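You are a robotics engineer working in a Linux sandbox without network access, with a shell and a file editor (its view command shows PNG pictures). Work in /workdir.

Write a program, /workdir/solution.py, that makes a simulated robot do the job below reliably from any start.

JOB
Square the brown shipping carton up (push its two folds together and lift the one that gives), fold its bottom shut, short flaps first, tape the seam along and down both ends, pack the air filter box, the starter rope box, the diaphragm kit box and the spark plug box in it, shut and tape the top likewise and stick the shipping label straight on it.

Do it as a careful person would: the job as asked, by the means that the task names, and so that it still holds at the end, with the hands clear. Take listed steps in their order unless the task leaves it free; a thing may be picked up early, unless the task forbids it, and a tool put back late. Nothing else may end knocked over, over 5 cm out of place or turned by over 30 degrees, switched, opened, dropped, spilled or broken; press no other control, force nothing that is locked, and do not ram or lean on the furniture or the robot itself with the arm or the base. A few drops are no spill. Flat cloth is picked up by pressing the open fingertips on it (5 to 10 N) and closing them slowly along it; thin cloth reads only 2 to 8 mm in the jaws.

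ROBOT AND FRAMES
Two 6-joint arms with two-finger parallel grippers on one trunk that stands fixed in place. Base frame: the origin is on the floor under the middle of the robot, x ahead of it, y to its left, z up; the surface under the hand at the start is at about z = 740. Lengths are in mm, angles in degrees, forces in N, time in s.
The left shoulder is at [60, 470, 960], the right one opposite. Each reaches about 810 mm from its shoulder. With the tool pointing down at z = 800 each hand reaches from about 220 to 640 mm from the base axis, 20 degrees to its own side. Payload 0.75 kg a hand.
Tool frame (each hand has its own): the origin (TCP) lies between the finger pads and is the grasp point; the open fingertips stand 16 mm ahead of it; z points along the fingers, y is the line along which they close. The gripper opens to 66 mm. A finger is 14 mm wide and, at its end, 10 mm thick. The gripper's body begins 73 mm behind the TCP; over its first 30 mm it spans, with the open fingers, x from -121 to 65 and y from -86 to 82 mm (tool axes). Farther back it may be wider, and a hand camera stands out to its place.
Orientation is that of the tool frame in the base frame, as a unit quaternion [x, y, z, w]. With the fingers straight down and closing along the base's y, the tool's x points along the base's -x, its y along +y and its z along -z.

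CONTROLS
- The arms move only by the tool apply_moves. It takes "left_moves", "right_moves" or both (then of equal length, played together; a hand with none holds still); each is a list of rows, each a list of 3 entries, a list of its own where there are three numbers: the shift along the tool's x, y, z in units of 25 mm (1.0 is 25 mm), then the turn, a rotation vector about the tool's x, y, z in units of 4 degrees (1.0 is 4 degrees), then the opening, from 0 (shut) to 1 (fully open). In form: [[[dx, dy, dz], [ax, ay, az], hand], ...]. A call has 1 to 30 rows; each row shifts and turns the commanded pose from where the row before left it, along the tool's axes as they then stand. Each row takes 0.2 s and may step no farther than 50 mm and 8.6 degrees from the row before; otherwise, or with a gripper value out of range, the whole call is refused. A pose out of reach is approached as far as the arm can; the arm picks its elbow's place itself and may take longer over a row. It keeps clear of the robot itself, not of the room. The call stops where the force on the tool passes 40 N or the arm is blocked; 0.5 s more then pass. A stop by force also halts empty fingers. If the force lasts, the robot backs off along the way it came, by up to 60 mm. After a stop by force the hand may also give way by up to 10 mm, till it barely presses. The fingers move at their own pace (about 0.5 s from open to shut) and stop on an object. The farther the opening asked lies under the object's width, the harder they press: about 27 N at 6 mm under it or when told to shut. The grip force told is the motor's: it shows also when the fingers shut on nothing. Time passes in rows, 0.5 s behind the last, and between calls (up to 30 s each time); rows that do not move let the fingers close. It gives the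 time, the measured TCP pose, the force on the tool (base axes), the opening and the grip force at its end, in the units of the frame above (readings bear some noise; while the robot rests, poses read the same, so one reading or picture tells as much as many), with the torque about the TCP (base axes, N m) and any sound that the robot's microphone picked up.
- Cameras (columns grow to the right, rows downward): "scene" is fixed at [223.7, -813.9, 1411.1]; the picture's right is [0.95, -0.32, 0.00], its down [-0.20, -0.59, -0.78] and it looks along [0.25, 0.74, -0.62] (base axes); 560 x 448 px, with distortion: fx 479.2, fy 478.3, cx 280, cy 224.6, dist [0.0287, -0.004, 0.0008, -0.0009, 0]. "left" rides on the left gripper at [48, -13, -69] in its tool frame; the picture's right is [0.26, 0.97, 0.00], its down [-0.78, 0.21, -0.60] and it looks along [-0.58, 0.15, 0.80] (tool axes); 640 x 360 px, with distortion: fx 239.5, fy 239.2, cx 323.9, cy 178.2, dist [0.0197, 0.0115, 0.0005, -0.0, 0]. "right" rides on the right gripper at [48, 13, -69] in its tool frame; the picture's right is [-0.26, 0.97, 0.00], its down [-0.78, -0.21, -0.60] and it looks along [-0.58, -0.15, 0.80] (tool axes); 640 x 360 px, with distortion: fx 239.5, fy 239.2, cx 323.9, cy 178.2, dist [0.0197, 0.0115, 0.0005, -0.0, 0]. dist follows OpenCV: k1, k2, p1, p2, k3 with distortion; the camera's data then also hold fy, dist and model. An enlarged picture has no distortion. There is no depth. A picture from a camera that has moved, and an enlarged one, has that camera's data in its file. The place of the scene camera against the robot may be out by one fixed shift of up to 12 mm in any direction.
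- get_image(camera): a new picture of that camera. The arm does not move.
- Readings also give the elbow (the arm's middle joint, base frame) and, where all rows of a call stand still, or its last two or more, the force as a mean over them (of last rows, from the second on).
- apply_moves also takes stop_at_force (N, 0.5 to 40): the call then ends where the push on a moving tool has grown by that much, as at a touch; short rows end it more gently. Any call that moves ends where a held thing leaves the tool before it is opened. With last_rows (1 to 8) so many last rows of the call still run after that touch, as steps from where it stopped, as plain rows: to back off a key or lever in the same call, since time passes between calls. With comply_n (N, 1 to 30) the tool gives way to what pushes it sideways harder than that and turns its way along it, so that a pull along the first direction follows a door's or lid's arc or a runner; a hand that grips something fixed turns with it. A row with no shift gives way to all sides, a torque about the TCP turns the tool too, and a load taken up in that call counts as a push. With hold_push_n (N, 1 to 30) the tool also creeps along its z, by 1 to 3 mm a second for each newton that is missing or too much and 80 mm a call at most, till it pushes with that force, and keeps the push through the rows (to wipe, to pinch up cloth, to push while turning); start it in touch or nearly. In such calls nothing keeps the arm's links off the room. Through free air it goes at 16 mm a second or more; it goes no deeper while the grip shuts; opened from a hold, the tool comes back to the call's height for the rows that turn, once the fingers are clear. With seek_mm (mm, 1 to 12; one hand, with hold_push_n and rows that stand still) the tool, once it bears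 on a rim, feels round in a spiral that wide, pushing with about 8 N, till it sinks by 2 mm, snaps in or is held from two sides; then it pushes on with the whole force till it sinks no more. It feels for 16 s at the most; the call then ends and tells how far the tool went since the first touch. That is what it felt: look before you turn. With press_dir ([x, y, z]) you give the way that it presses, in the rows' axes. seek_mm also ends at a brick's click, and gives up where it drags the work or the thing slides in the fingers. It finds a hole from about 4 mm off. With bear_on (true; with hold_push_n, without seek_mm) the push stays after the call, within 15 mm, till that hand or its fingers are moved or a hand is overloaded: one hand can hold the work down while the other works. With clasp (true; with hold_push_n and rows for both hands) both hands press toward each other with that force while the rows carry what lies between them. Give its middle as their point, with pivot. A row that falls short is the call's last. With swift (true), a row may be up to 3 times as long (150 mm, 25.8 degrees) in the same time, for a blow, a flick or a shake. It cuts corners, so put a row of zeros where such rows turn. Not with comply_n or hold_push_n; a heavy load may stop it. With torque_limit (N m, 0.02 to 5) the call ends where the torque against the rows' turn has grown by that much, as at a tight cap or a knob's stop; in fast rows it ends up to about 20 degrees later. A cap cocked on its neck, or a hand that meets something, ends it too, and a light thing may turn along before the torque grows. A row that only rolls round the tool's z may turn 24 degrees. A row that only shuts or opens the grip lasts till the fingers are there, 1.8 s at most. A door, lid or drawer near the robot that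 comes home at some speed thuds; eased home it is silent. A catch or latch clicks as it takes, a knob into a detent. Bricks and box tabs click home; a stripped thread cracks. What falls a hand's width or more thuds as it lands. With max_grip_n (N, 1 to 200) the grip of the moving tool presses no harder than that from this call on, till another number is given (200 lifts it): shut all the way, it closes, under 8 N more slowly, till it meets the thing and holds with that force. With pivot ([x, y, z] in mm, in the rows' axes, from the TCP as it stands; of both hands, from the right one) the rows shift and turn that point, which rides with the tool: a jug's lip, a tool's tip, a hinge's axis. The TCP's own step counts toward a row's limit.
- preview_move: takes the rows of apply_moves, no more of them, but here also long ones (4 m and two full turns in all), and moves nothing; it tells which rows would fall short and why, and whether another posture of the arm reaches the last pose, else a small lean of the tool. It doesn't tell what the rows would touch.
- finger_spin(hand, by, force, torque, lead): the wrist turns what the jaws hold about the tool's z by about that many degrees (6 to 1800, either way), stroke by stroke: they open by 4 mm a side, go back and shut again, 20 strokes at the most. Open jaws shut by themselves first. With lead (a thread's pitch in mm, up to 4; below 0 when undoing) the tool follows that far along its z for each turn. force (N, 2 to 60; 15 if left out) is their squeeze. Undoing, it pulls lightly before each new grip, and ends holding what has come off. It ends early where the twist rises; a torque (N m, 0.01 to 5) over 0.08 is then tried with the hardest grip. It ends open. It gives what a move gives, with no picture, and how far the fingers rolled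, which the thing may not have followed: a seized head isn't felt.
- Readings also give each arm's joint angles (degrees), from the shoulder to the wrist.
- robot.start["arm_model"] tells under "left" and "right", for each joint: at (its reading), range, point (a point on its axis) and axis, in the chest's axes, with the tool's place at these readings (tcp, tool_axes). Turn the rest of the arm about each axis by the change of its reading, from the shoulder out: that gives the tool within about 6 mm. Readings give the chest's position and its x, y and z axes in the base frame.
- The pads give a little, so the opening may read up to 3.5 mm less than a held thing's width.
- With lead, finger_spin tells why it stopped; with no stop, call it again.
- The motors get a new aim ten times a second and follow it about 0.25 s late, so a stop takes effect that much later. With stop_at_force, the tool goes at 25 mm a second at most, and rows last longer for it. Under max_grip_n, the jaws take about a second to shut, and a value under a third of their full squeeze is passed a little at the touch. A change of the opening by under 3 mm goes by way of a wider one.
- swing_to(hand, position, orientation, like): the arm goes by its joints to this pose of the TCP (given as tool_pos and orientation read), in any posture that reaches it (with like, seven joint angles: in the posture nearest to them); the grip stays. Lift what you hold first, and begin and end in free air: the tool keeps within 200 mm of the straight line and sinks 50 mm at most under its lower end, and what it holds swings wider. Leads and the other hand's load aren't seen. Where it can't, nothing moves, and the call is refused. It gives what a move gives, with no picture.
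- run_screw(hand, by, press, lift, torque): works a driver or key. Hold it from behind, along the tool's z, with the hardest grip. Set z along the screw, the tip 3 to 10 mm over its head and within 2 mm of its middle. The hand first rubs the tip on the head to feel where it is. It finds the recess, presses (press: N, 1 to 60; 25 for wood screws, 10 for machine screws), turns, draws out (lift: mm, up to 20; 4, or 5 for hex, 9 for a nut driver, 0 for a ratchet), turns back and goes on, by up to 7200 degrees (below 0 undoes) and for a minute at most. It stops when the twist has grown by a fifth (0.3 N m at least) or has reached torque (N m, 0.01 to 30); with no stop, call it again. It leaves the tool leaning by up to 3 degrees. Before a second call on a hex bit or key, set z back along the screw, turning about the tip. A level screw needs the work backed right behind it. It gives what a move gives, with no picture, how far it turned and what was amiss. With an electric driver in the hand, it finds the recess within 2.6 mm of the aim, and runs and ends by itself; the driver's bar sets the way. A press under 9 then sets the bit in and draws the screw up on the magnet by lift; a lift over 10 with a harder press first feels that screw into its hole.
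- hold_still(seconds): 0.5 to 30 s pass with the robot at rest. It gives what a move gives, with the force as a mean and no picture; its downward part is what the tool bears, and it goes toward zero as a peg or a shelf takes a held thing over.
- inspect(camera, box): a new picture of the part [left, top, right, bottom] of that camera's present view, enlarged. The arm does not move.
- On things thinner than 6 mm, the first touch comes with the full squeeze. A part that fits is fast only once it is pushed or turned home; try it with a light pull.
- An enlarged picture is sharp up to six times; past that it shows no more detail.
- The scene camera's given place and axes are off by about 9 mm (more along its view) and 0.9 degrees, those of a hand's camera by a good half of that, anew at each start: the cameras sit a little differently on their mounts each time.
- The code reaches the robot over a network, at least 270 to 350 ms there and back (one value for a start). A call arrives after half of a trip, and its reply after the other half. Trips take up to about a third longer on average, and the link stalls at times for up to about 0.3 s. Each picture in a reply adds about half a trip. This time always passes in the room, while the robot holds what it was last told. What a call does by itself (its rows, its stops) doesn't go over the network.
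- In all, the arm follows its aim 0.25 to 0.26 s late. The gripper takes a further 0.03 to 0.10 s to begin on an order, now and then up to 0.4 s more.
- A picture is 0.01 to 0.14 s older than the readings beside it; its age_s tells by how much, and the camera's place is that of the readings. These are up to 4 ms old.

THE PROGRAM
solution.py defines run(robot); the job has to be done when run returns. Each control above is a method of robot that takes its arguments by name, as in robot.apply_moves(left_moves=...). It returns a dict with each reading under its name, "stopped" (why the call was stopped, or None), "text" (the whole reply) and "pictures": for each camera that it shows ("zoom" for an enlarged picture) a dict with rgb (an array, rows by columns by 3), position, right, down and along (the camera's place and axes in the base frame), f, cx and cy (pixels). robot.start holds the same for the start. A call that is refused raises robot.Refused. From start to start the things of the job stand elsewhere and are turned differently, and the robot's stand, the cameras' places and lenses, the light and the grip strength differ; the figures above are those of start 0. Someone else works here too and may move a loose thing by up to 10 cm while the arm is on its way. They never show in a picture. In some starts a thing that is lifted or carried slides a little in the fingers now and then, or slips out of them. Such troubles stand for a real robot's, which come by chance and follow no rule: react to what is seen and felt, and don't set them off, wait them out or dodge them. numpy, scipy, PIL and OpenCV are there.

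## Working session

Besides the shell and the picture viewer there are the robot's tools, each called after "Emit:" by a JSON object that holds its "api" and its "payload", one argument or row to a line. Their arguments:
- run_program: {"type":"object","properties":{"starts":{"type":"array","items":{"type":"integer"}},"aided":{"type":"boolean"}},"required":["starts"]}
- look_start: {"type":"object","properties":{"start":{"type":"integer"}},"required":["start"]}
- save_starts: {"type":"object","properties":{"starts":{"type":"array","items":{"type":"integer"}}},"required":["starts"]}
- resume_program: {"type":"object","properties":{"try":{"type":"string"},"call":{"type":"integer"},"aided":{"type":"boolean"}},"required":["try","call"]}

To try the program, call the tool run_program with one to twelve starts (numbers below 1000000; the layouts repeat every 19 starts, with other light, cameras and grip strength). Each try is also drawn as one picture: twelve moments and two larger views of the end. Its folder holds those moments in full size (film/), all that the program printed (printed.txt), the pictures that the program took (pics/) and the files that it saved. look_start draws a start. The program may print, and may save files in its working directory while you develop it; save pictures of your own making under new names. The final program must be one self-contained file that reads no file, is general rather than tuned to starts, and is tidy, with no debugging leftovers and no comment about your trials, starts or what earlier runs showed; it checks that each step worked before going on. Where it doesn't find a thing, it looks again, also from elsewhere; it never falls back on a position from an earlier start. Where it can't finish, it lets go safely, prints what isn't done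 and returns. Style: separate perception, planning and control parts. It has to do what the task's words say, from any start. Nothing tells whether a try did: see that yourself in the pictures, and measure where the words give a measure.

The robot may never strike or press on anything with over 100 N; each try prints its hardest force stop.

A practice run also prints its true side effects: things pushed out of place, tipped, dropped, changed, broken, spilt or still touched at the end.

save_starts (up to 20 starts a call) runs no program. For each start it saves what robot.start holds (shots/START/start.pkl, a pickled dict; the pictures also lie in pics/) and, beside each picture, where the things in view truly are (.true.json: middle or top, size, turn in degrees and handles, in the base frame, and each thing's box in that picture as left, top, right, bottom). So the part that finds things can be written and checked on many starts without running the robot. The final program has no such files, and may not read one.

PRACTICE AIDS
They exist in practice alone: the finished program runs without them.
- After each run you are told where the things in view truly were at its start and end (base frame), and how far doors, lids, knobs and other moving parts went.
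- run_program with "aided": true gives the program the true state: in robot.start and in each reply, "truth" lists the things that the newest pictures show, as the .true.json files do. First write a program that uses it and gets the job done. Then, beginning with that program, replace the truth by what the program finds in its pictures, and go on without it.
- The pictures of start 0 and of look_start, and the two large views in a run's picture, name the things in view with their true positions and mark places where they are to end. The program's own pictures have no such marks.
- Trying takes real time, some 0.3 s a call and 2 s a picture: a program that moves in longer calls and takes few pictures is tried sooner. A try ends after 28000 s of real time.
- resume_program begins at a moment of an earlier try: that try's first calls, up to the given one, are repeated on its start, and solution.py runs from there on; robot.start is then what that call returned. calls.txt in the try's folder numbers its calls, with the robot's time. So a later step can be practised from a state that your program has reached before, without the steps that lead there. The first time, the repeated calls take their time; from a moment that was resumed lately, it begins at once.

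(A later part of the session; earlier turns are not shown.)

Emit:
{"api": "run_program", "payload": {
  "starts": [19,23,28,22],
  "aided": true
}}

```text
start 19: the program ran to its end; ended at 1298 s after 611 calls; force stops 7, the hardest at 40 N; side effects: parcel gun is still touched; picture: runs/068_start19/film.png
truly, at the start (base frame, mm): brown shipping carton middle [392.0, -119.0, 742.0], turned -68.0 degrees; air filter box middle [629.0, -78.0, 757.0], turned -34.0 degrees; brown shipping carton inside top [350.0, -136.0, 818.0], turned -68.0 degrees; starter rope box middle [482.0, 85.0, 755.0], turned -110.0 degrees; diaphragm kit box middle [554.0, 179.0, 751.0], turned -163.0 degrees; spark plug box middle [322.0, 76.0, 753.0], turned 12.0 degrees; shipping label middle [681.0, -361.0, 815.0], turned -113.0 degrees; brown shipping carton back bottom flap middle [365.0, -292.0, 751.0], turned to 0.0 degrees (shut 90.0, open 0.0); brown shipping carton back wall middle [448.0, -258.0, 751.0], turned to 178.0 degrees (shut 90.0, open 0.0); brown shipping carton right bottom flap middle [382.0, -323.0, 744.0], turned to -0.0 degrees (shut 90.0, open 0.0); brown shipping carton right wall middle [461.0, -291.0, 744.0], turned to 2.0 degrees (shut 90.0, open 0.0); brown shipping carton left wall middle [378.0, -87.0, 748.0], turned to 2.0 degrees (shut 90.0, open 0.0); brown shipping carton left top flap middle [457.0, -55.0, 748.0], turned to 0.0 degrees (shut 90.0, open 0.0); brown shipping carton front bottom flap middle [309.0, -153.0, 742.0], turned to 0.0 degrees (shut 90.0, open 0.0); brown shipping carton back top flap middle [530.0, -225.0, 751.0], turned to 0.0 degrees (shut 90.0, open 0.0); brown shipping carton left bottom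 flap middle [300.0, -119.0, 748.0], turned to 0.0 degrees (shut 90.0, open 0.0)
truly, at the end (base frame, mm): brown shipping carton middle [503.0, -18.0, 792.0], turned -62.0 degrees; diaphragm kit box middle [418.0, -21.0, 788.0], turned 119.0 degrees; shipping label middle [681.0, -361.0, 815.0], turned -113.0 degrees; red tape gun middle [289.0, 122.0, 960.0], turned -64.0 degrees; brown shipping carton left wall middle [383.0, 41.0, 792.0], turned to 87.4 degrees (shut 90.0, open 0.0); brown shipping carton left top flap middle [403.0, 8.0, 839.0], turned to 89.9 degrees (shut 90.0, open 0.0); brown shipping carton back top flap middle [404.0, -79.0, 843.0], turned to 90.1 degrees (shut 90.0, open 0.0); brown shipping carton front top flap middle [469.0, -36.0, 843.0], turned to 90.3 degrees (shut 90.0, open 0.0); brown shipping carton back wall middle [371.0, -97.0, 792.0], turned to 92.6 degrees (shut 90.0, open 0.0); brown shipping carton back bottom flap middle [404.0, -79.0, 742.0], turned to 90.0 degrees (shut 90.0, open 0.0); brown shipping carton front bottom flap middle [469.0, -36.0, 742.0], turned to 90.0 degrees (shut 90.0, open 0.0); brown shipping carton right top flap middle [470.0, -123.0, 839.0], turned to 89.9 degrees (shut 90.0, open 0.0); brown shipping carton right bottom flap middle [470.0, -123.0, 745.0], turned to 89.7 degrees (shut 90.0, open 0.0); brown shipping carton right wall middle [490.0, -156.0, 792.0], turned to 87.4 degrees (shut 90.0, open 0.0)
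truly, parts that move: brown shipping carton back bottom flap turns from 90 (shut) to 0 (open) degrees: 0 at the start, -1.5 to 90.3 on the way, 90 at the end; brown shipping carton back wall turns from 90 (shut) to 0 (open) degrees: 178 at the start, 45 to 178 on the way, 92.6 at the end; brown shipping carton right bottom flap turns from 90 (shut) to 0 (open) degrees: -0 at the start, -0 to 97.5 on the way, 89.7 at the end; brown shipping carton right wall turns from 90 (shut) to 0 (open) degrees: 2 at the start, 2 to 135 on the way, 87.4 at the end; brown shipping carton left wall turns from 90 (shut) to 0 (open) degrees: 2 at the start, 2 to 135 on the way, 87.4 at the end; brown shipping carton left top flap turns from 90 (shut) to 0 (open) degrees: 0 at the start, 0 to 110.4 on the way, 89.9 at the end; brown shipping carton front bottom flap turns from 90 (shut) to 0 (open) degrees: 0 at the start, -1.5 to 90.5 on the way, 90 at the end; brown shipping carton back top flap turns from 90 (shut) to 0 (open) degrees: 0 at the start, -41.3 to 90.4 on the way, 90.1 at the end
Mishap: stopped in row 1 (left hand): the held thing left the tool; the commanded pose is now the measured one.
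Mishap: stopped in row 3 (left hand): the force on the tool passed its limit at 40 N (the readings are from after the stop); the commanded pose is now the measured one.
Mishap: stopped in row 3 (left hand): the force on the tool passed its limit at 40 N (the readings are from after the stop); the commanded pose is now the measured one.
Mishap: stopped in row 5 (right hand): the arm was blocked; the commanded pose is now the measured one.
Mishap: the right hand has no free way to [ 283. -120.  895.].
Mishap: the right hand has no free way to [ 292. -136.  895.].
NOT DONE from 11 shutting and taping the top

start 23: the program ran to its end; ended at 1127 s after 530 calls; force stops 3, the hardest at 40 N; side effects: parcel gun is still touched; picture: runs/068_start23/film.png
truly, at the start (base frame, mm): brown shipping carton middle [405.0, -45.0, 742.0], turned -90.0 degrees; air filter box middle [497.0, 237.0, 757.0], turned -8.0 degrees; brown shipping carton inside top [360.0, -45.0, 818.0], turned -90.0 degrees; starter rope box middle [595.0, -95.0, 755.0], turned 134.0 degrees; diaphragm kit box middle [326.0, 189.0, 751.0], turned 74.0 degrees; spark plug box middle [634.0, 227.0, 753.0], turned 100.0 degrees; shipping label middle [605.0, -270.0, 815.0], turned -90.0 degrees; brown shipping carton back wall middle [405.0, -195.0, 751.0], turned to 178.0 degrees (shut 90.0, open 0.0); brown shipping carton back bottom flap middle [316.0, -195.0, 751.0], turned to 0.0 degrees (shut 90.0, open 0.0); brown shipping carton right wall middle [405.0, -230.0, 744.0], turned to 2.0 degrees (shut 90.0, open 0.0); brown shipping carton right bottom flap middle [320.0, -230.0, 744.0], turned to -0.0 degrees (shut 90.0, open 0.0); brown shipping carton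 back top flap middle [494.0, -195.0, 751.0], turned to 0.0 degrees (shut 90.0, open 0.0); brown shipping carton right top flap middle [490.0, -230.0, 744.0], turned to -0.0 degrees (shut 90.0, open 0.0); brown shipping carton front bottom flap middle [316.0, -45.0, 742.0], turned to 0.0 degrees (shut 90.0, open 0.0); brown shipping carton left wall middle [405.0, -10.0, 748.0], turned to 2.0 degrees (shut 90.0, open 0.0); brown shipping carton left bottom flap middle [320.0, -10.0, 748.0], turned to 0.0 degrees (shut 90.0, open 0.0)
truly, at the end (base frame, mm): brown shipping carton middle [345.0, -67.0, 866.0], turned -64.0 degrees; air filter box middle [378.0, 340.0, 757.0], turned 89.0 degrees; brown shipping carton inside top [414.0, -33.0, 911.0], turned -64.0 degrees; starter rope box middle [467.0, 356.0, 755.0], turned -1.0 degrees; diaphragm kit box middle [299.0, 318.0, 751.0], turned 89.0 degrees; shipping label middle [605.0, -270.0, 815.0], turned -90.0 degrees; red tape gun middle [306.0, 148.0, 959.0], turned -64.0 degrees; brown shipping carton left wall middle [366.0, 64.0, 866.0], turned to 87.4 degrees (shut 90.0, open 0.0); brown shipping carton left bottom flap middle [381.0, 29.0, 913.0], turned to 90.0 degrees (shut 90.0, open 0.0); brown shipping carton left top flap middle [366.0, 64.0, 782.0], turned to 0.0 degrees (shut 90.0, open 0.0); brown shipping carton front bottom flap middle [379.0, -50.0, 917.0], turned to 90.2 degrees (shut 90.0, open 0.0); brown shipping carton back bottom flap middle [451.0, -22.0, 917.0], turned to 90.3 degrees (shut 90.0, open 0.0); brown shipping carton back wall middle [485.0, -5.0, 866.0], turned to 92.6 degrees (shut 90.0, open 0.0); brown shipping carton front top flap middle [346.0, -67.0, 778.0], turned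 to 1.4 degrees (shut 90.0, open 0.0); brown shipping carton right bottom flap middle [449.0, -101.0, 913.0], turned to 89.9 degrees (shut 90.0, open 0.0); brown shipping carton back top flap middle [485.0, -5.0, 778.0], turned to 0.2 degrees (shut 90.0, open 0.0)
truly, parts that move: brown shipping carton back wall turns from 90 (shut) to 0 (open) degrees: 178 at the start, 45 to 178 on the way, 92.6 at the end; brown shipping carton back bottom flap turns from 90 (shut) to 0 (open) degrees: 0 at the start, -1.4 to 90.3 on the way, 90.3 at the end; brown shipping carton right wall turns from 90 (shut) to 0 (open) degrees: 2 at the start, 2 to 135 on the way, 87.4 at the end; brown shipping carton right bottom flap turns from 90 (shut) to 0 (open) degrees: -0 at the start, -0 to 96.3 on the way, 89.9 at the end; brown shipping carton back top flap turns from 90 (shut) to 0 (open) degrees: 0 at the start, -1.5 to 2.5 on the way, 0.2 at the end; brown shipping carton right top flap turns from 90 (shut) to 0 (open) degrees: -0 at the start, -0 to 0.2 on the way, 0.1 at the end; brown shipping carton front bottom flap turns from 90 (shut) to 0 (open) degrees: 0 at the start, -1.5 to 90.8 on the way, 90.2 at the end; brown shipping carton left wall turns from 90 (shut) to 0 (open) degrees: 2 at the start, 2 to 135 on the way, 87.4 at the end
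Mishap: the carton's fold does not lift.
Mishap: stopped in row 3 (left hand): the force on the tool passed its limit at 40 N (the readings are from after the stop); the commanded pose is now the measured one.
Mishap: the tape is missing on the left end.
Mishap: the tape is missing on the left end.
Mishap: stopped in row 5 (right hand): the arm was blocked; the commanded pose is now the measured one.
NOT DONE from 4 shutting and taping the bottom

start 28: the program ran to its end; ended at 913 s after 339 calls; force stops 0; side effects: none; picture: runs/068_start28/film.png
truly, at the start (base frame, mm): brown shipping carton middle [443.0, 7.0, 742.0], turned -95.0 degrees; air filter box middle [364.0, 311.0, 757.0], turned 65.0 degrees; brown shipping carton inside top [398.0, 11.0, 818.0], turned -95.0 degrees; starter rope box middle [639.0, -85.0, 755.0], turned 177.0 degrees; diaphragm kit box middle [417.0, 197.0, 751.0], turned 171.0 degrees; spark plug box middle [650.0, 86.0, 753.0], turned -91.0 degrees; shipping label middle [698.0, -257.0, 815.0], turned -82.0 degrees; brown shipping carton back wall middle [429.0, -142.0, 751.0], turned to 178.0 degrees (shut 90.0, open 0.0); brown shipping carton back bottom flap middle [341.0, -134.0, 751.0], turned to 0.0 degrees (shut 90.0, open 0.0); brown shipping carton right wall middle [426.0, -177.0, 744.0], turned to 2.0 degrees (shut 90.0, open 0.0); brown shipping carton right bottom flap middle [341.0, -169.0, 744.0], turned to -0.0 degrees (shut 90.0, open 0.0); brown shipping carton back top flap middle [517.0, -150.0, 751.0], turned to 0.0 degrees (shut 90.0, open 0.0); brown shipping carton left bottom flap middle [361.0, 50.0, 748.0], turned to 0.0 degrees (shut 90.0, open 0.0); brown shipping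 carton right top flap middle [510.0, -185.0, 744.0], turned to -0.0 degrees (shut 90.0, open 0.0); brown shipping carton left wall middle [446.0, 42.0, 748.0], turned to 2.0 degrees (shut 90.0, open 0.0); brown shipping carton front bottom flap middle [354.0, 15.0, 742.0], turned to 0.0 degrees (shut 90.0, open 0.0)
truly, at the end (base frame, mm): air filter box middle [300.0, 322.0, 757.0], turned 90.0 degrees; brown shipping carton inside top [398.0, 11.0, 818.0], turned -95.0 degrees; starter rope box middle [638.0, -11.0, 755.0], turned -178.0 degrees; diaphragm kit box middle [390.0, 319.0, 751.0], turned -91.0 degrees; spark plug box middle [311.0, 409.0, 753.0], turned 179.0 degrees; shipping label middle [698.0, -257.0, 815.0], turned -82.0 degrees; red tape gun middle [431.0, -388.0, 769.0], turned 17.0 degrees; brown shipping carton right bottom flap middle [341.0, -169.0, 744.0], turned to -0.0 degrees (shut 90.0, open 0.0); brown shipping carton right wall middle [426.0, -177.0, 744.0], turned to 2.0 degrees (shut 90.0, open 0.0)
truly, parts that move: brown shipping carton back wall turns from 90 (shut) to 0 (open) degrees: 178 at the start, 178 to 178 on the way, 178 at the end; brown shipping carton back bottom flap turns from 90 (shut) to 0 (open) degrees: 0 at the start, 0 to 0 on the way, 0 at the end; brown shipping carton right wall turns from 90 (shut) to 0 (open) degrees: 2 at the start, 2 to 2 on the way, 2 at the end; brown shipping carton right bottom flap turns from 90 (shut) to 0 (open) degrees: -0 at the start, -0 to -0 on the way, -0 at the end; brown shipping carton back top flap turns from 90 (shut) to 0 (open) degrees: 0 at the start, 0 to 0 on the way, 0 at the end; brown shipping carton left bottom flap turns from 90 (shut) to 0 (open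) degrees: 0 at the start, 0 to 0 on the way, 0 at the end; brown shipping carton right top flap turns from 90 (shut) to 0 (open) degrees: -0 at the start, -0 to -0 on the way, -0 at the end; brown shipping carton left wall turns from 90 (shut) to 0 (open) degrees: 2 at the start, 2 to 2 on the way, 2 at the end
Mishap: the starter rope box stays out of reach.
/workdir/dev/h.py:86: UserWarning: Optimal rotation is not uniquely or poorly defined for the given sets of vectors.
  A,B=np.array(pts,float).transpose(1,0,2); R=Rotation.align_vectors(B-B.mean(0),A-A.mean(0))[0].as_matrix()
Mishap: the starter rope box stays out of reach.
Mishap: the starter rope box stays out of reach.
NOT DONE from 2 making room

start 22: the program ran to its end; ended at 1374 s after 651 calls; force stops 2, the hardest at 40 N; side effects: parcel gun is still touched; picture: runs/068_start22/film.png
truly, at the start (base frame, mm): brown shipping carton middle [317.0, -72.0, 742.0], turned -107.0 degrees; air filter box middle [346.0, 281.0, 757.0], turned -125.0 degrees; brown shipping carton inside top [274.0, -58.0, 818.0], turned -107.0 degrees; starter rope box middle [387.0, 149.0, 755.0], turned -76.0 degrees; diaphragm kit box middle [494.0, 47.0, 751.0], turned -125.0 degrees; spark plug box middle [497.0, 154.0, 753.0], turned 115.0 degrees; shipping label middle [515.0, -258.0, 815.0], turned -99.0 degrees; brown shipping carton left wall middle [327.0, -38.0, 748.0], turned to 2.0 degrees (shut 90.0, open 0.0); brown shipping carton front top flap middle [402.0, -98.0, 742.0], turned to 0.0 degrees (shut 90.0, open 0.0); brown shipping carton left top flap middle [408.0, -63.0, 748.0], turned to 0.0 degrees (shut 90.0, open 0.0); brown shipping carton back wall middle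 [273.0, -215.0, 751.0], turned to 178.0 degrees (shut 90.0, open 0.0); brown shipping carton back top flap middle [357.0, -241.0, 751.0], turned to 0.0 degrees (shut 90.0, open 0.0); brown shipping carton front bottom flap middle [232.0, -45.0, 742.0], turned to 0.0 degrees (shut 90.0, open 0.0); brown shipping carton left bottom flap middle [246.0, -13.0, 748.0], turned to 0.0 degrees (shut 90.0, open 0.0); brown shipping carton back bottom flap middle [188.0, -189.0, 751.0], turned to 0.0 degrees (shut 90.0, open 0.0); brown shipping carton right wall middle [262.0, -249.0, 744.0], turned to 2.0 degrees (shut 90.0, open 0.0)
truly, at the end (base frame, mm): brown shipping carton middle [505.0, -20.0, 792.0], turned -64.0 degrees; diaphragm kit box middle [413.0, -9.0, 788.0], turned 116.0 degrees; shipping label middle [515.0, -258.0, 815.0], turned -99.0 degrees; red tape gun middle [301.0, 109.0, 1000.0], turned -64.0 degrees; brown shipping carton left top flap middle [406.0, 10.0, 839.0], turned to 89.8 degrees (shut 90.0, open 0.0); brown shipping carton left wall middle [388.0, 44.0, 793.0], turned to 87.4 degrees (shut 90.0, open 0.0); brown shipping carton back top flap middle [404.0, -76.0, 843.0], turned to 89.9 degrees (shut 90.0, open 0.0); brown shipping carton front top flap middle [470.0, -37.0, 843.0], turned to 90.1 degrees (shut 90.0, open 0.0); brown shipping carton back wall middle [370.0, -93.0, 793.0], turned to 92.6 degrees (shut 90.0, open 0.0); brown shipping carton back bottom flap middle [404.0, -76.0, 742.0], turned to 89.9 degrees (shut 90.0, open 0.0); brown shipping carton right top flap middle [468.0, -123.0, 839.0], turned to 89.8 degrees (shut 90.0, open 0.0); brown shipping carton front bottom flap middle [470.0, -37.0, 742.0], turned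 to 89.9 degrees (shut 90.0, open 0.0); brown shipping carton right bottom flap middle [468.0, -123.0, 746.0], turned to 89.7 degrees (shut 90.0, open 0.0)
truly, parts that move: brown shipping carton left wall turns from 90 (shut) to 0 (open) degrees: 2 at the start, 2 to 135 on the way, 87.4 at the end; brown shipping carton front top flap turns from 90 (shut) to 0 (open) degrees: 0 at the start, -38.6 to 90.3 on the way, 90.1 at the end; brown shipping carton left top flap turns from 90 (shut) to 0 (open) degrees: 0 at the start, 0 to 108.6 on the way, 89.8 at the end; brown shipping carton back wall turns from 90 (shut) to 0 (open) degrees: 178 at the start, 45 to 178 on the way, 92.6 at the end; brown shipping carton back top flap turns from 90 (shut) to 0 (open) degrees: 0 at the start, -40.9 to 90.4 on the way, 89.9 at the end; brown shipping carton front bottom flap turns from 90 (shut) to 0 (open) degrees: 0 at the start, -1.5 to 90.5 on the way, 89.9 at the end; brown shipping carton left bottom flap turns from 90 (shut) to 0 (open) degrees: 0 at the start, 0 to 111.2 on the way, 89.7 at the end; brown shipping carton back bottom flap turns from 90 (shut) to 0 (open) degrees: 0 at the start, -1.5 to 90.3 on the way, 89.9 at the end
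Mishap: stopped in row 1 (left hand): the held thing left the tool; the commanded pose is now the measured one.
Mishap: the tape gun has slid in the fingers.
Mishap: the tape gun has slid in the fingers.
Mishap: stopped in row 11 (right hand): the held thing left the tool; the commanded pose is now the measured one.
Mishap: stopped in row 5 (right hand): the arm was blocked; the commanded pose is now the measured one.
Mishap: the hands cannot carry the carton to its place.
Mishap: the hands cannot carry the carton to its place.
NOT DONE from 11 shutting and taping the top
```

```bash
cd /workdir; ls runs | tail -8; for k in 19 23 22; do echo "== $k"; tail -60 runs/068_start$k/notes.txt | cut -c1-220; done
```

```text
067_start21
067_start22
067_start23
067_start28
068_start19
068_start22
068_start23
068_start28
== 19
[392 t850 c73] see_carton  true K[404  73 792] y-92 Z[0 0] c88 B[90 90 90 90] T[0 -0 1 -0] err [-4.  1.  0.] 0.1 
[392 t850 c73] carry 395 75 -90 0 true K[404  73 792] y-92 Z[0 0] c88 B[90 90 90 90] T[0 -0 1 -0] err [-4.  1.  0.] 0.1 
[393 t854 c73] CK s6 call 393
[393 t854 c73] == 6 opening the top wide
[401 t868 c73] spread_long_flaps  true K[404  71 792] y-93 Z[0 0] c88 B[90 90 90 90] T[0 -0 -31 -34] err [-4.  3.  0.] 1.0 
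[402 t870 c73] CK s7 call 402
[402 t870 c73] == 7 packing the air filter box
[406 t878 c76] see_carton  true K[404  71 792] y-93 Z[0 0] c88 B[90 90 90 90] T[0 -0 -31 -34] err [-3. -1.  0.] 0.1 
[411 t888 c77] see_box air  spa[310 290]0(-8,4,0) sta[410 310]90(-2,-2,-1) dia[500 300]0(-11,2,0) air[600 289]91(-4,-1,1) gun -3,5,0 label -7,2,-0
[415 t896 c77] take_box air  True
[427 t920 c79] pack air true K[404  71 792] y-93 Z[0 0] c88 B[90 90 90 90] T[0 -0 -31 -34] err [-3. -0.  0.] 0.1 
[428 t923 c79] CK s8 call 428
[428 t923 c79] == 8 packing the starter rope box
[430 t926 c80] see_carton  true K[404  71 792] y-93 Z[0 0] c88 B[90 90 90 90] T[0 -0 -31 -34] err [-3.  1.  0.] 0.3 
[435 t936 c81] see_box sta  spa[310 290]0(-8,4,0) sta[407 312]90(-5,0,-1) dia[500 300]0(-11,2,0) gun -3,5,0 label -7,2,-0
[439 t942 c81] take_box sta  True
[450 t964 c81] pack sta true K[404  71 792] y-93 Z[0 0] c88 B[90 90 90 90] T[0 -0 -31 -34] err [-3.  1.  0.] 0.3 
[451 t966 c81] CK s9 call 451
[451 t966 c81] == 9 packing the diaphragm kit box
[453 t969 c83] see_carton  true K[404  71 792] y-93 Z[0 0] c88 B[90 90 90 90] T[0 -0 -31 -34] err [-3. -0.  0.] 0.1 
[458 t980 c84] see_box dia  spa[310 290]0(-8,4,0) dia[504 301]-1(-7,3,-1) gun -3,5,0 label -7,2,-0
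[463 t988 c84] take_box dia  True
[474 t1008 c87] pack dia true K[404  71 792] y-93 Z[0 0] c88 B[90 90 90 90] T[0 -0 -31 -34] err [-3. -0.  0.] 0.1 
[475 t1011 c87] CK s10 call 475
[475 t1011 c87] == 10 packing the spark plug box
[479 t1016 c88] see_carton  true K[404  71 792] y-93 Z[0 0] c88 B[90 90 90 90] T[0 -0 -31 -34] err [-3. -0.  0.] 0.2 
[483 t1024 c89] see_box spa  spa[312 288]-0(-6,2,-0) gun -3,5,0 label -7,2,-0
[487 t1031 c89] take_box spa  True
[498 t1051 c91] pack spa true K[404  71 792] y-93 Z[0 0] c88 B[90 90 90 90] T[0 -0 -31 -34] err [-3.  0.  0.] 0.1 
[499 t1054 c91] CK s11 call 499
[499 t1054 c91] == 11 shutting and taping the top
[503 t1063 c93] see_carton  true K[404  71 792] y-93 Z[0 0] c88 B[90 90 90 90] T[0 -0 -31 -34] err [-3.  2.  0.] 0.4 
[525 t1112 c103] see_carton  true K[422 -33 792] y-64 Z[0 0] c88 B[90 90 90 90] T[0 -0 -31 -34] err [-4.  2.  0.] -0.0 
[525 t1112 c104] carry 420.0 -28.0 -62.0 0 true K[422 -33 792] y-64 Z[0 0] c88 B[90 90 90 90] T[0 -0 -31 -34] err [-4.  2.  0.] -0.0 
[535 t1136 c104] shut_short_flaps  true K[426 -35 792] y-67 Z[0 0] c88 B[90 90 90 90] T[109 95 -31 -34] err [-8.  5.  0.] 2.1 
[543 t1167 c105] shut_long_flaps  true K[426 -34 792] y-66 Z[0 0] c88 B[90 90 90 90] T[90 90 90 90] err [-8.  3.  0.] 1.6 
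[545 t1170 c105] see_carton  true K[426 -34 792] y-66 Z[0 0] c88 B[90 90 90 90] T[90 90 90 90] err [-3.  1.  0.] 0.0 
[549 t1176 c106] see_gun  gun -4,2,1 label -7,2,-0
[557 t1186 c106] lift_gun  true K[426 -34 792] y-66 Z[0 0] c87 B[90 90 90 90] T[90 90 90 90] err [-3.  1.  0.] 0.0 
[558 t1186 c106] gun_has_slid  False
[560 t1194 c107] gun_has_slid  False
[572 t1223 c108]   roller true[-71.   5.  64.] t23 s1 bel[-71.   4.  67.] t23 w21.9 564:rip 565:snap, rip, snap, rip, rip 567:rip 568:rip, rip 571:rip, rip, rip
[574 t1230 c108]   roller true[-126.   -1.   49.] t50 s1 bel[-129.   -0.   51.] t50 w21.9 573:rip, rip
[576 t1232 c108]   roller true[-128.    0.   38.] t51 s2 bel[-130.    0.   43.] t52 w21.9 
[578 t1234 c108]   roller true[-126.   -7.   10.] t52 s2 bel[-128.   -8.   15.] t53 w21.9 
[580 t1236 c108]   roller true[-127.   -9.    5.] t51 s2 bel[-127.  -10.   11.] t53 w22.0 579:rip
[584 t1242 c108] FAIL in tape_seam stopped in row 5 (right hand): the arm was blocked; the commanded pose is now the measured one
[592 t1256 c108] gun_has_slid  True
[592 t1256 c109] FAIL in put_gun_down the right hand has no free way to [ 417. -563.  846.]
[592 t1256 c109] FAIL in recover the right hand has no free way to [ 417. -563.  846.]
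[594 t1261 c110] see_carton  true K[428 -40 792] y-65 Z[0 0] c87 B[90 90 90 90] T[90 90 90 90] err [-4.  3.  0.] 0.1 581:snap, rip
[594 t1261 c112] FAIL in shut_long_flaps the right hand has no free way to [ 283. -120.  895.]
[603 t1278 c113] gun_has_slid  False
[603 t1278 c114] FAIL in put_gun_down the right hand has no free way to [ 417. -563.  846.]
[603 t1278 c114] FAIL in recover the right hand has no free way to [ 417. -563.  846.]
[605 t1283 c115] see_carton  true K[434 -51 792] y-63 Z[0 0] c87 B[90 90 90 90] T[90 90 90 90] err [-4.  3.  0.] 0.1 
[605 t1283 c116] FAIL in shut_long_flaps the right hand has no free way to [ 292. -136.  895.]
[611 t1297 c117] gun_has_slid  True
[611 t1297 c118] FAIL in put_gun_down the right hand has no free way to [ 423. -566.  841.]
[611 t1297 c118] FAIL in recover the right hand has no free way to [ 423. -566.  841.]
== 23
[309 t695 c67] shut_long_flaps  true K[411 -31 866] y-65 Z[0 0] c88 B[90 90 90 90] T[0 0 6 -1] err [2. 4. 1.] 3.2 
[311 t698 c68] see_carton  true K[411 -31 866] y-65 Z[0 0] c88 B[90 90 90 90] T[0 0 6 -1] err [10.  1.  1.] 2.3 
[315 t703 c69] see_gun  dia[300 320]90(1,2,1) air[380 340]90(2,0,1) spa[480 290]0(3,2,0) sta[470 360]0(3,4,1) gun 7,0,1 label 7,0,1
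[322 t712 c69] lift_gun  true K[411 -30 866] y-65 Z[0 0] c87 B[90 90 90 90] T[0 0 6 -1] err [10.  1.  1.] 2.3 
[323 t712 c69] gun_has_slid  False
[325 t720 c70] gun_has_slid  False
[337 t748 c70]   roller true[-64.   7.  64.] t23 s1 bel[-68.   6.  72.] t24 w21.8 330:rip 332:rip 333:rip, rip 336:rip, rip, rip
[339 t755 c71]   roller true[-127.   -7.   49.] t48 s2 bel[-134.   -1.   56.] t49 w21.8 338:rip, rip
[341 t757 c71]   roller true[-128.   -6.   38.] t49 s3 bel[-134.   -0.   46.] t51 w21.8 
[343 t759 c71]   roller true[-130.   -9.   11.] t49 s3 bel[-132.   -6.   24.] t52 w22.0 
[345 t760 c71]   roller true[-129.  -11.    2.] t49 s3 bel[-128.   -7.   16.] t53 w22.7 
[347 t763 c71]   roller true[-130.  -11.  -11.] t47 s4 bel[-127.   -6.    6.] t51 w22.7 
[349 t765 c71]   roller true[-128.   -4.   -1.] t48 s4 bel[-127.    1.   14.] t52 w22.7 
[354 t784 c72] gun_has_slid  True
[358 t794 c72] gun_has_slid  True
[363 t801 c73] put_gun_down  true K[414 -30 866] y-65 Z[0 0] c87 B[90 90 90 90] T[0 0 2 0] err [8. 0. 1.] 2.2 352:snap
[364 t801 c73] tape_seam  true K[414 -30 866] y-65 Z[0 0] c87 B[90 90 90 90] T[0 0 2 0] err [8. 0. 1.] 2.2 
[370 t810 c74] see_carton  true K[414 -30 866] y-65 Z[0 0] c87 B[90 90 90 90] T[0 0 2 0] err [6. 0. 1.] 0.5 
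[370 t810 c74] FAIL in check_tape the tape is missing on the left end
[381 t830 c75] recover  true K[414 -30 866] y-65 Z[0 0] c87 B[90 90 90 90] T[0 0 2 0] err [6. 0. 1.] 0.5 
[385 t837 c77] see_carton  true K[414 -30 866] y-65 Z[0 0] c87 B[90 90 90 90] T[0 0 2 0] err [7. 0. 1.] 0.5 
[392 t864 c80] shut_long_flaps  true K[413 -30 866] y-65 Z[0 0] c87 B[90 90 90 90] T[0 0 2 0] err [7. 0. 1.] 0.5 
[394 t867 c81] see_carton  true K[413 -30 866] y-65 Z[0 0] c87 B[90 90 90 90] T[0 0 2 0] err [8. 0. 1.] 1.0 
[398 t872 c81] see_gun  dia[300 320]90(1,2,1) air[380 340]90(2,0,1) spa[480 290]0(3,2,0) sta[470 360]0(3,4,1) gun 8,0,1 label 7,0,1
[406 t883 c81] lift_gun  true K[413 -30 866] y-65 Z[0 0] c87 B[90 90 90 90] T[0 0 2 0] err [ 8. -0.  1.] 1.0 
[407 t883 c82] gun_has_slid  False
[409 t890 c83] gun_has_slid  False
[420 t918 c83]   roller true[-70.   1.  64.] t23 s1 bel[-71.   2.  67.] t23 w21.8 412:rip 413:rip 415:rip 416:rip, rip 419:rip, rip, rip
[422 t925 c83]   roller true[-129.   -6.   46.] t48 s2 bel[-131.   -2.   51.] t49 w21.8 421:rip, rip
[424 t927 c83]   roller true[-127.   -8.   39.] t50 s1 bel[-131.   -2.   42.] t51 w21.8 
[426 t928 c83]   roller true[-129.   -8.   20.] t50 s2 bel[-131.   -4.   26.] t52 w21.8 
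[428 t930 c83]   roller true[-129.  -10.    7.] t50 s1 bel[-128.   -7.   15.] t52 w22.1 
[430 t931 c83]   roller true[-127.  -11.   -2.] t50 s2 bel[-126.   -9.    7.] t53 w22.3 
[432 t933 c83]   roller true[-130.  -11.  -11.] t49 s2 bel[-123.  -10.    1.] t53 w22.8 
[434 t935 c83]   roller true[-128.  -12.  -26.] t47 s2 bel[-121.  -10.  -12.] t52 w22.9 
[436 t937 c83]   roller true[-129.   -4.   -6.] t47 s3 bel[-120.   -1.    9.] t52 w23.0 
[441 t956 c84] gun_has_slid  True
[444 t966 c85] gun_has_slid  True
[449 t973 c85] put_gun_down  true K[414 -30 866] y-65 Z[0 0] c87 B[90 90 90 90] T[0 0 1 1] err [ 7. -0.  1.] 1.1 439:snap
[450 t973 c85] tape_seam  true K[414 -30 866] y-65 Z[0 0] c87 B[90 90 90 90] T[0 0 1 1] err [ 7. -0.  1.] 1.1 
[456 t982 c87] see_carton  true K[414 -30 866] y-65 Z[0 0] c87 B[90 90 90 90] T[0 0 1 1] err [6. 0. 1.] 0.5 
[456 t982 c87] FAIL in check_tape the tape is missing on the left end
[467 t1002 c87] recover  true K[414 -30 866] y-65 Z[0 0] c87 B[90 90 90 90] T[0 0 1 1] err [6. 1. 1.] 0.6 
[471 t1009 c90] see_carton  true K[414 -30 866] y-65 Z[0 0] c87 B[90 90 90 90] T[0 0 1 1] err [7. 0. 1.] 0.6 
[478 t1036 c93] shut_long_flaps  true K[413 -30 866] y-65 Z[0 0] c87 B[90 90 90 90] T[0 0 2 0] err [7. 1. 1.] 0.4 
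[480 t1039 c94] see_carton  true K[413 -30 866] y-65 Z[0 0] c87 B[90 90 90 90] T[0 0 2 0] err [ 8. -0.  1.] 0.9 
[484 t1044 c94] see_gun  dia[300 320]90(1,2,1) air[380 340]90(2,0,1) spa[480 290]0(3,2,0) sta[470 360]0(3,4,1) gun 7,0,1 label 7,0,1
[493 t1057 c95] lift_gun  true K[413 -30 866] y-65 Z[0 0] c87 B[90 90 90 90] T[0 0 2 0] err [ 8. -1.  1.] 0.9 
[494 t1057 c95] gun_has_slid  False
[496 t1064 c96] gun_has_slid  False
[508 t1093 c96]   roller true[-76.   6.  63.] t21 s0 bel[-76.   1.  65.] t22 w21.7 500:rip 501:rip 503:rip 504:rip, rip 506:rip 507:rip, rip, rip
[510 t1100 c96]   roller true[-127.    2.   53.] t49 s2 bel[-129.    2.   55.] t50 w21.7 509:rip, rip
[512 t1102 c96]   roller true[-128.    2.   45.] t51 s2 bel[-130.    2.   47.] t52 w21.7 
[514 t1104 c96]   roller true[-128.   -2.   21.] t50 s2 bel[-129.   -4.   25.] t52 w21.7 
[516 t1105 c96]   roller true[-129.   -3.   11.] t50 s2 bel[-128.   -5.   16.] t53 w22.0 
[518 t1106 c96]   roller true[-127.   -4.    1.] t50 s2 bel[-125.   -7.    8.] t53 w22.1 
[522 t1112 c96] FAIL in tape_seam stopped in row 5 (right hand): the arm was blocked; the commanded pose is now the measured one
[530 t1126 c97] gun_has_slid  True
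[530 t1126 c98] FAIL in put_gun_down the right hand has no free way to [ 392. -476.  849.]
[530 t1126 c98] FAIL in recover the right hand has no free way to [ 392. -476.  849.]
== 22
[440 t971 c124] CK s10 call 440
[440 t971 c124] == 10 packing the spark plug box
[442 t977 c126] see_carton  true K[395  70 792] y-93 Z[0 0] c88 B[90 90 90 90] T[0 -0 -32 -33] err [1. 5. 0.] 0.8 
[445 t985 c127] see_box spa  spa[380 381]0(-4,6,1) gun 13,4,0 label 11,5,-0
[451 t994 c127] take_box spa  True
[461 t1010 c128] pack spa true K[395  70 792] y-93 Z[0 0] c88 B[90 90 90 90] T[0 -0 -32 -33] err [1. 5. 0.] 0.8 
[462 t1012 c128] CK s11 call 462
[462 t1012 c128] == 11 shutting and taping the top
[466 t1022 c131] see_carton  true K[395  70 792] y-93 Z[0 0] c88 B[90 90 90 90] T[0 -0 -32 -33] err [1. 6. 0.] 1.0 
[486 t1069 c142] see_carton  true K[423 -34 792] y-66 Z[0 0] c88 B[90 90 90 90] T[-0 -0 -31 -33] err [3. 6. 0.] 0.8 
[486 t1069 c142] carry 420.0 -28.0 -62.0 0 true K[423 -34 792] y-66 Z[0 0] c88 B[90 90 90 90] T[-0 -0 -31 -33] err [3. 6. 0.] 0.8 
[493 t1090 c143] shut_short_flaps  true K[427 -37 792] y-67 Z[0 0] c88 B[90 90 90 90] T[107 95 -31 -33] err [-1. 10.  0.] 2.3 
[501 t1120 c144] shut_long_flaps  true K[428 -35 792] y-67 Z[0 0] c88 B[90 90 90 90] T[90 90 90 90] err [-2.  7.  0.] 1.8 
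[503 t1123 c144] see_carton  true K[428 -35 792] y-67 Z[0 0] c88 B[90 90 90 90] T[90 90 90 90] err [3. 6. 0.] 0.8 
[507 t1128 c145] see_gun  gun 10,7,1 label 11,5,-0
[515 t1138 c145] lift_gun  true K[428 -35 792] y-67 Z[0 0] c88 B[90 90 90 90] T[90 90 90 90] err [3. 6. 0.] 0.8 
[516 t1138 c146] gun_has_slid  True
[517 t1138 c146] gun_has_slid  False
[520 t1143 c147] gun_has_slid  False
[525 t1151 c147] put_gun_down  true K[428 -35 792] y-67 Z[0 0] c87 B[90 90 90 90] T[90 90 90 90] err [3. 6. 0.] 0.8 
[527 t1153 c147] see_gun  gun 10,7,1 label 11,5,-0
[534 t1162 c147] lift_gun  true K[428 -35 792] y-67 Z[0 0] c87 B[90 90 90 90] T[90 90 90 90] err [3. 6. 0.] 0.8 
[535 t1162 c148] gun_has_slid  False
[538 t1172 c148] gun_has_slid  True
[540 t1175 c149] gun_has_slid  False
[543 t1183 c149] gun_has_slid  False
[548 t1190 c149] put_gun_down  true K[428 -35 792] y-67 Z[0 0] c87 B[90 90 90 90] T[90 90 90 90] err [3. 6. 0.] 0.8 
[550 t1193 c149] see_gun  gun 10,7,2 label 11,5,-0
[558 t1203 c150] lift_gun  true K[428 -35 792] y-67 Z[0 0] c87 B[90 90 90 90] T[90 90 90 90] err [3. 6. 0.] 0.8 
[559 t1203 c150] gun_has_slid  False
[570 t1221 c153] fallen gun [ 461.  -556.2  769. ] handle [ 371.3 -547.2  769. ] hub [0. 0. 1.] true ([450.0, -461.0, 880.0], [[355.0, -472.0, 880.0]], 1) 
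[580 t1236 c153] lift_gun  [-14.  23. 106.   0.  63.   2.] true K[428 -35 792] y-67 Z[0 0] c87 B[90 90 90 90] T[90 90 90 90] err [3. 6. 0.] 0.8 
[581 t1236 c153] gun_has_slid  False
[586 t1242 c154] gun_has_slid  False
[591 t1250 c154] put_gun_down  true K[428 -35 792] y-67 Z[0 0] c87 B[90 90 90 90] T[90 90 90 90] err [3. 6. 0.] 0.8 
[593 t1252 c154] see_gun  gun 10,8,2 label 11,5,-0
[602 t1264 c154] lift_gun  true K[428 -35 792] y-67 Z[0 0] c87 B[90 90 90 90] T[90 90 90 90] err [3. 6. 0.] 0.8 
[603 t1264 c155] gun_has_slid  False
[606 t1273 c155] gun_has_slid  False
[619 t1303 c156]   roller true[-65.   9.  64.] t25 s1 bel[-67.   4.  60.] t25 w21.8 611:rip 612:rip 614:rip 615:rip, rip 618:rip, rip, rip
[621 t1309 c156]   roller true[-127.    5.   46.] t47 s2 bel[-127.    2.   42.] t47 w21.8 620:rip, rip
[623 t1311 c156]   roller true[-129.    5.   34.] t48 s2 bel[-127.    1.   32.] t49 w21.8 
[625 t1312 c156]   roller true[-126.   -2.    6.] t49 s2 bel[-125.   -8.    4.] t50 w21.8 
[627 t1314 c156]   roller true[-126.   -4.   -7.] t48 s2 bel[-122.  -10.   -7.] t50 w22.1 
[631 t1320 c156] FAIL in tape_seam stopped in row 5 (right hand): the arm was blocked; the commanded pose is now the measured one
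[639 t1335 c156] gun_has_slid  False
[639 t1335 c157] FAIL in put_gun_down the right hand has no free way to [ 396. -470.  849.]
[639 t1335 c157] FAIL in recover the right hand has no free way to [ 396. -470.  849.]
[641 t1340 c158] see_carton  true K[435 -50 792] y-65 Z[0 0] c87 B[90 90 90 90] T[90 90 90 90] err [3. 7. 0.] 1.0 628:snap, rip
[641 t1340 c160] carry 420.0 -28.0 -62.0 0 true K[435 -50 792] y-65 Z[0 0] c87 B[90 90 90 90] T[90 90 90 90] err [3. 7. 0.] 1.0 
[641 t1340 c161] carry 400 20 -85 0.0 true K[435 -50 792] y-65 Z[0 0] c87 B[90 90 90 90] T[90 90 90 90] err [3. 7. 0.] 1.0 
[645 t1352 c162] gun_has_slid  True
[645 t1352 c163] FAIL in put_gun_down the right hand has no free way to [ 388. -469.  851.]
[645 t1352 c163] FAIL in recover the right hand has no free way to [ 388. -469.  851.]
[647 t1358 c164] see_carton  true K[436 -53 792] y-65 Z[0 0] c87 B[90 90 90 90] T[90 90 90 90] err [2. 6. 0.] 0.8 
[647 t1358 c166] carry 420.0 -28.0 -62.0 0 true K[436 -53 792] y-65 Z[0 0] c87 B[90 90 90 90] T[90 90 90 90] err [2. 6. 0.] 0.8 
[647 t1358 c166] carry 400 20 -85 0.0 true K[436 -53 792] y-65 Z[0 0] c87 B[90 90 90 90] T[90 90 90 90] err [2. 6. 0.] 0.8 
[651 t1373 c167] gun_has_slid  False
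[651 t1373 c168] FAIL in put_gun_down the right hand has no free way to [ 388. -469.  851.]
[651 t1373 c168] FAIL in recover the right hand has no free way to [ 388. -469.  851.]
```

```bash
cd /workdir; wc -l src/*; grep -n "def " src/f_job.py
```

```text
   360 src/a_geometry.py
   305 src/b_camera.py
   311 src/c_things.py
   272 src/d_control.py
   649 src/e_plan.py
   833 src/f_job.py
  2730 total
14:    def __init__(self, rig):
19:    def blocks(self, *without):
32:    def gun_blocks(self):
35:    def space(self, *without, arms=False):
38:    def go(self, hand, goal, opening=None, like=UPRIGHT_WRIST):
50:    def rest(self, *hands):
55:    def look_at(self, hand, target, distance, dip=55, turn=0):
66:    def search(self, what, find, targets, hands, distance):
75:    def calibrate_arms(self):
95:    def survey(self):
105:        def nearest(find, place=lambda found: found.pos):
122:    def see_box(self, name, view=None):
131:    def see_flat(self):
132:        def find(view):
138:    def see_carton(self, hands=HANDS, shear=2.0):
149:    def see_gun(self):
152:    def see_fallen_gun(self):
154:        def find(view):
162:    def expect_carton(self, *hands):
177:def planned(plan, purpose):
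186:    def __init__(self, rig):
192:    def holds(self, hand, width):
197:    def take_box(self, name, choose):
226:    def let_box_go(self, opening):
232:    def put_box_down(self, keep_free=()):
249:    def drag_box(self, name):
268:    def park_box(self, name, keep_free=()):
270:        def choose(box):
279:    def clear_boxes(self):
292:    def pack(self, name):
300:        def over(half):
304:        def choose(box):
328:    def is_packed(self, name):
332:    def lose_box(self, name, half):
340:    def slide_flat(self, place):
353:    def place_flat(self):
365:    def press_folds(self, front, *stages, step=20.0, lean=26.0):
377:    def reach_folds(self, front, corner, back):
382:    def lift_fold(self):
398:    def bend_past_square(self):
400:        def stage(corner):
419:    def square_up(self):
442:    def carry(self, x, y, yaw, roll):
451:        def stations(poses, back=0.0, force=0.0):
468:    def bring(self, x, y, yaw, roll):
473:    def bring_to_seal(self, roll):
485:    def turn_upright(self):
494:    def shut_short_flaps(self):
507:    def shut_long_flaps(self, holding):
512:        def stroke(folding, out, first, force):
531:    def spread_long_flaps(self):
544:    def hold_gun(self, hold):
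549:    def forget_gun(self, place):
554:    def gun_has_slid(self):
564:    def lift_gun(self, grip, like=UPRIGHT_WRIST):
578:    def put_gun_down(self, place, like=UPRIGHT_WRIST):
591:    def return_gun(self):
612:    def take_gun(self, ready):
627:    def tape_seam(self):
632:        def key(x, z, tilt, skew=0.0, push=np.zeros(3)):
635:        def roller():
680:    def check_tape(self):
690:    def seal(self, roll):
704:    def peel_label(self):
718:    def dab(self, places, lane=LABEL_LANE, stay=False):
726:    def lay_label(self):
730:        def held(*places):
749:    def stick_label(self):
758:    def check_label(self):
768:    def free_hand(self, hand):
784:    def recover(self):
797:    def persist(self, step, recover=None, tries=3):
809:    def steps(self):
824:def run(robot):
```

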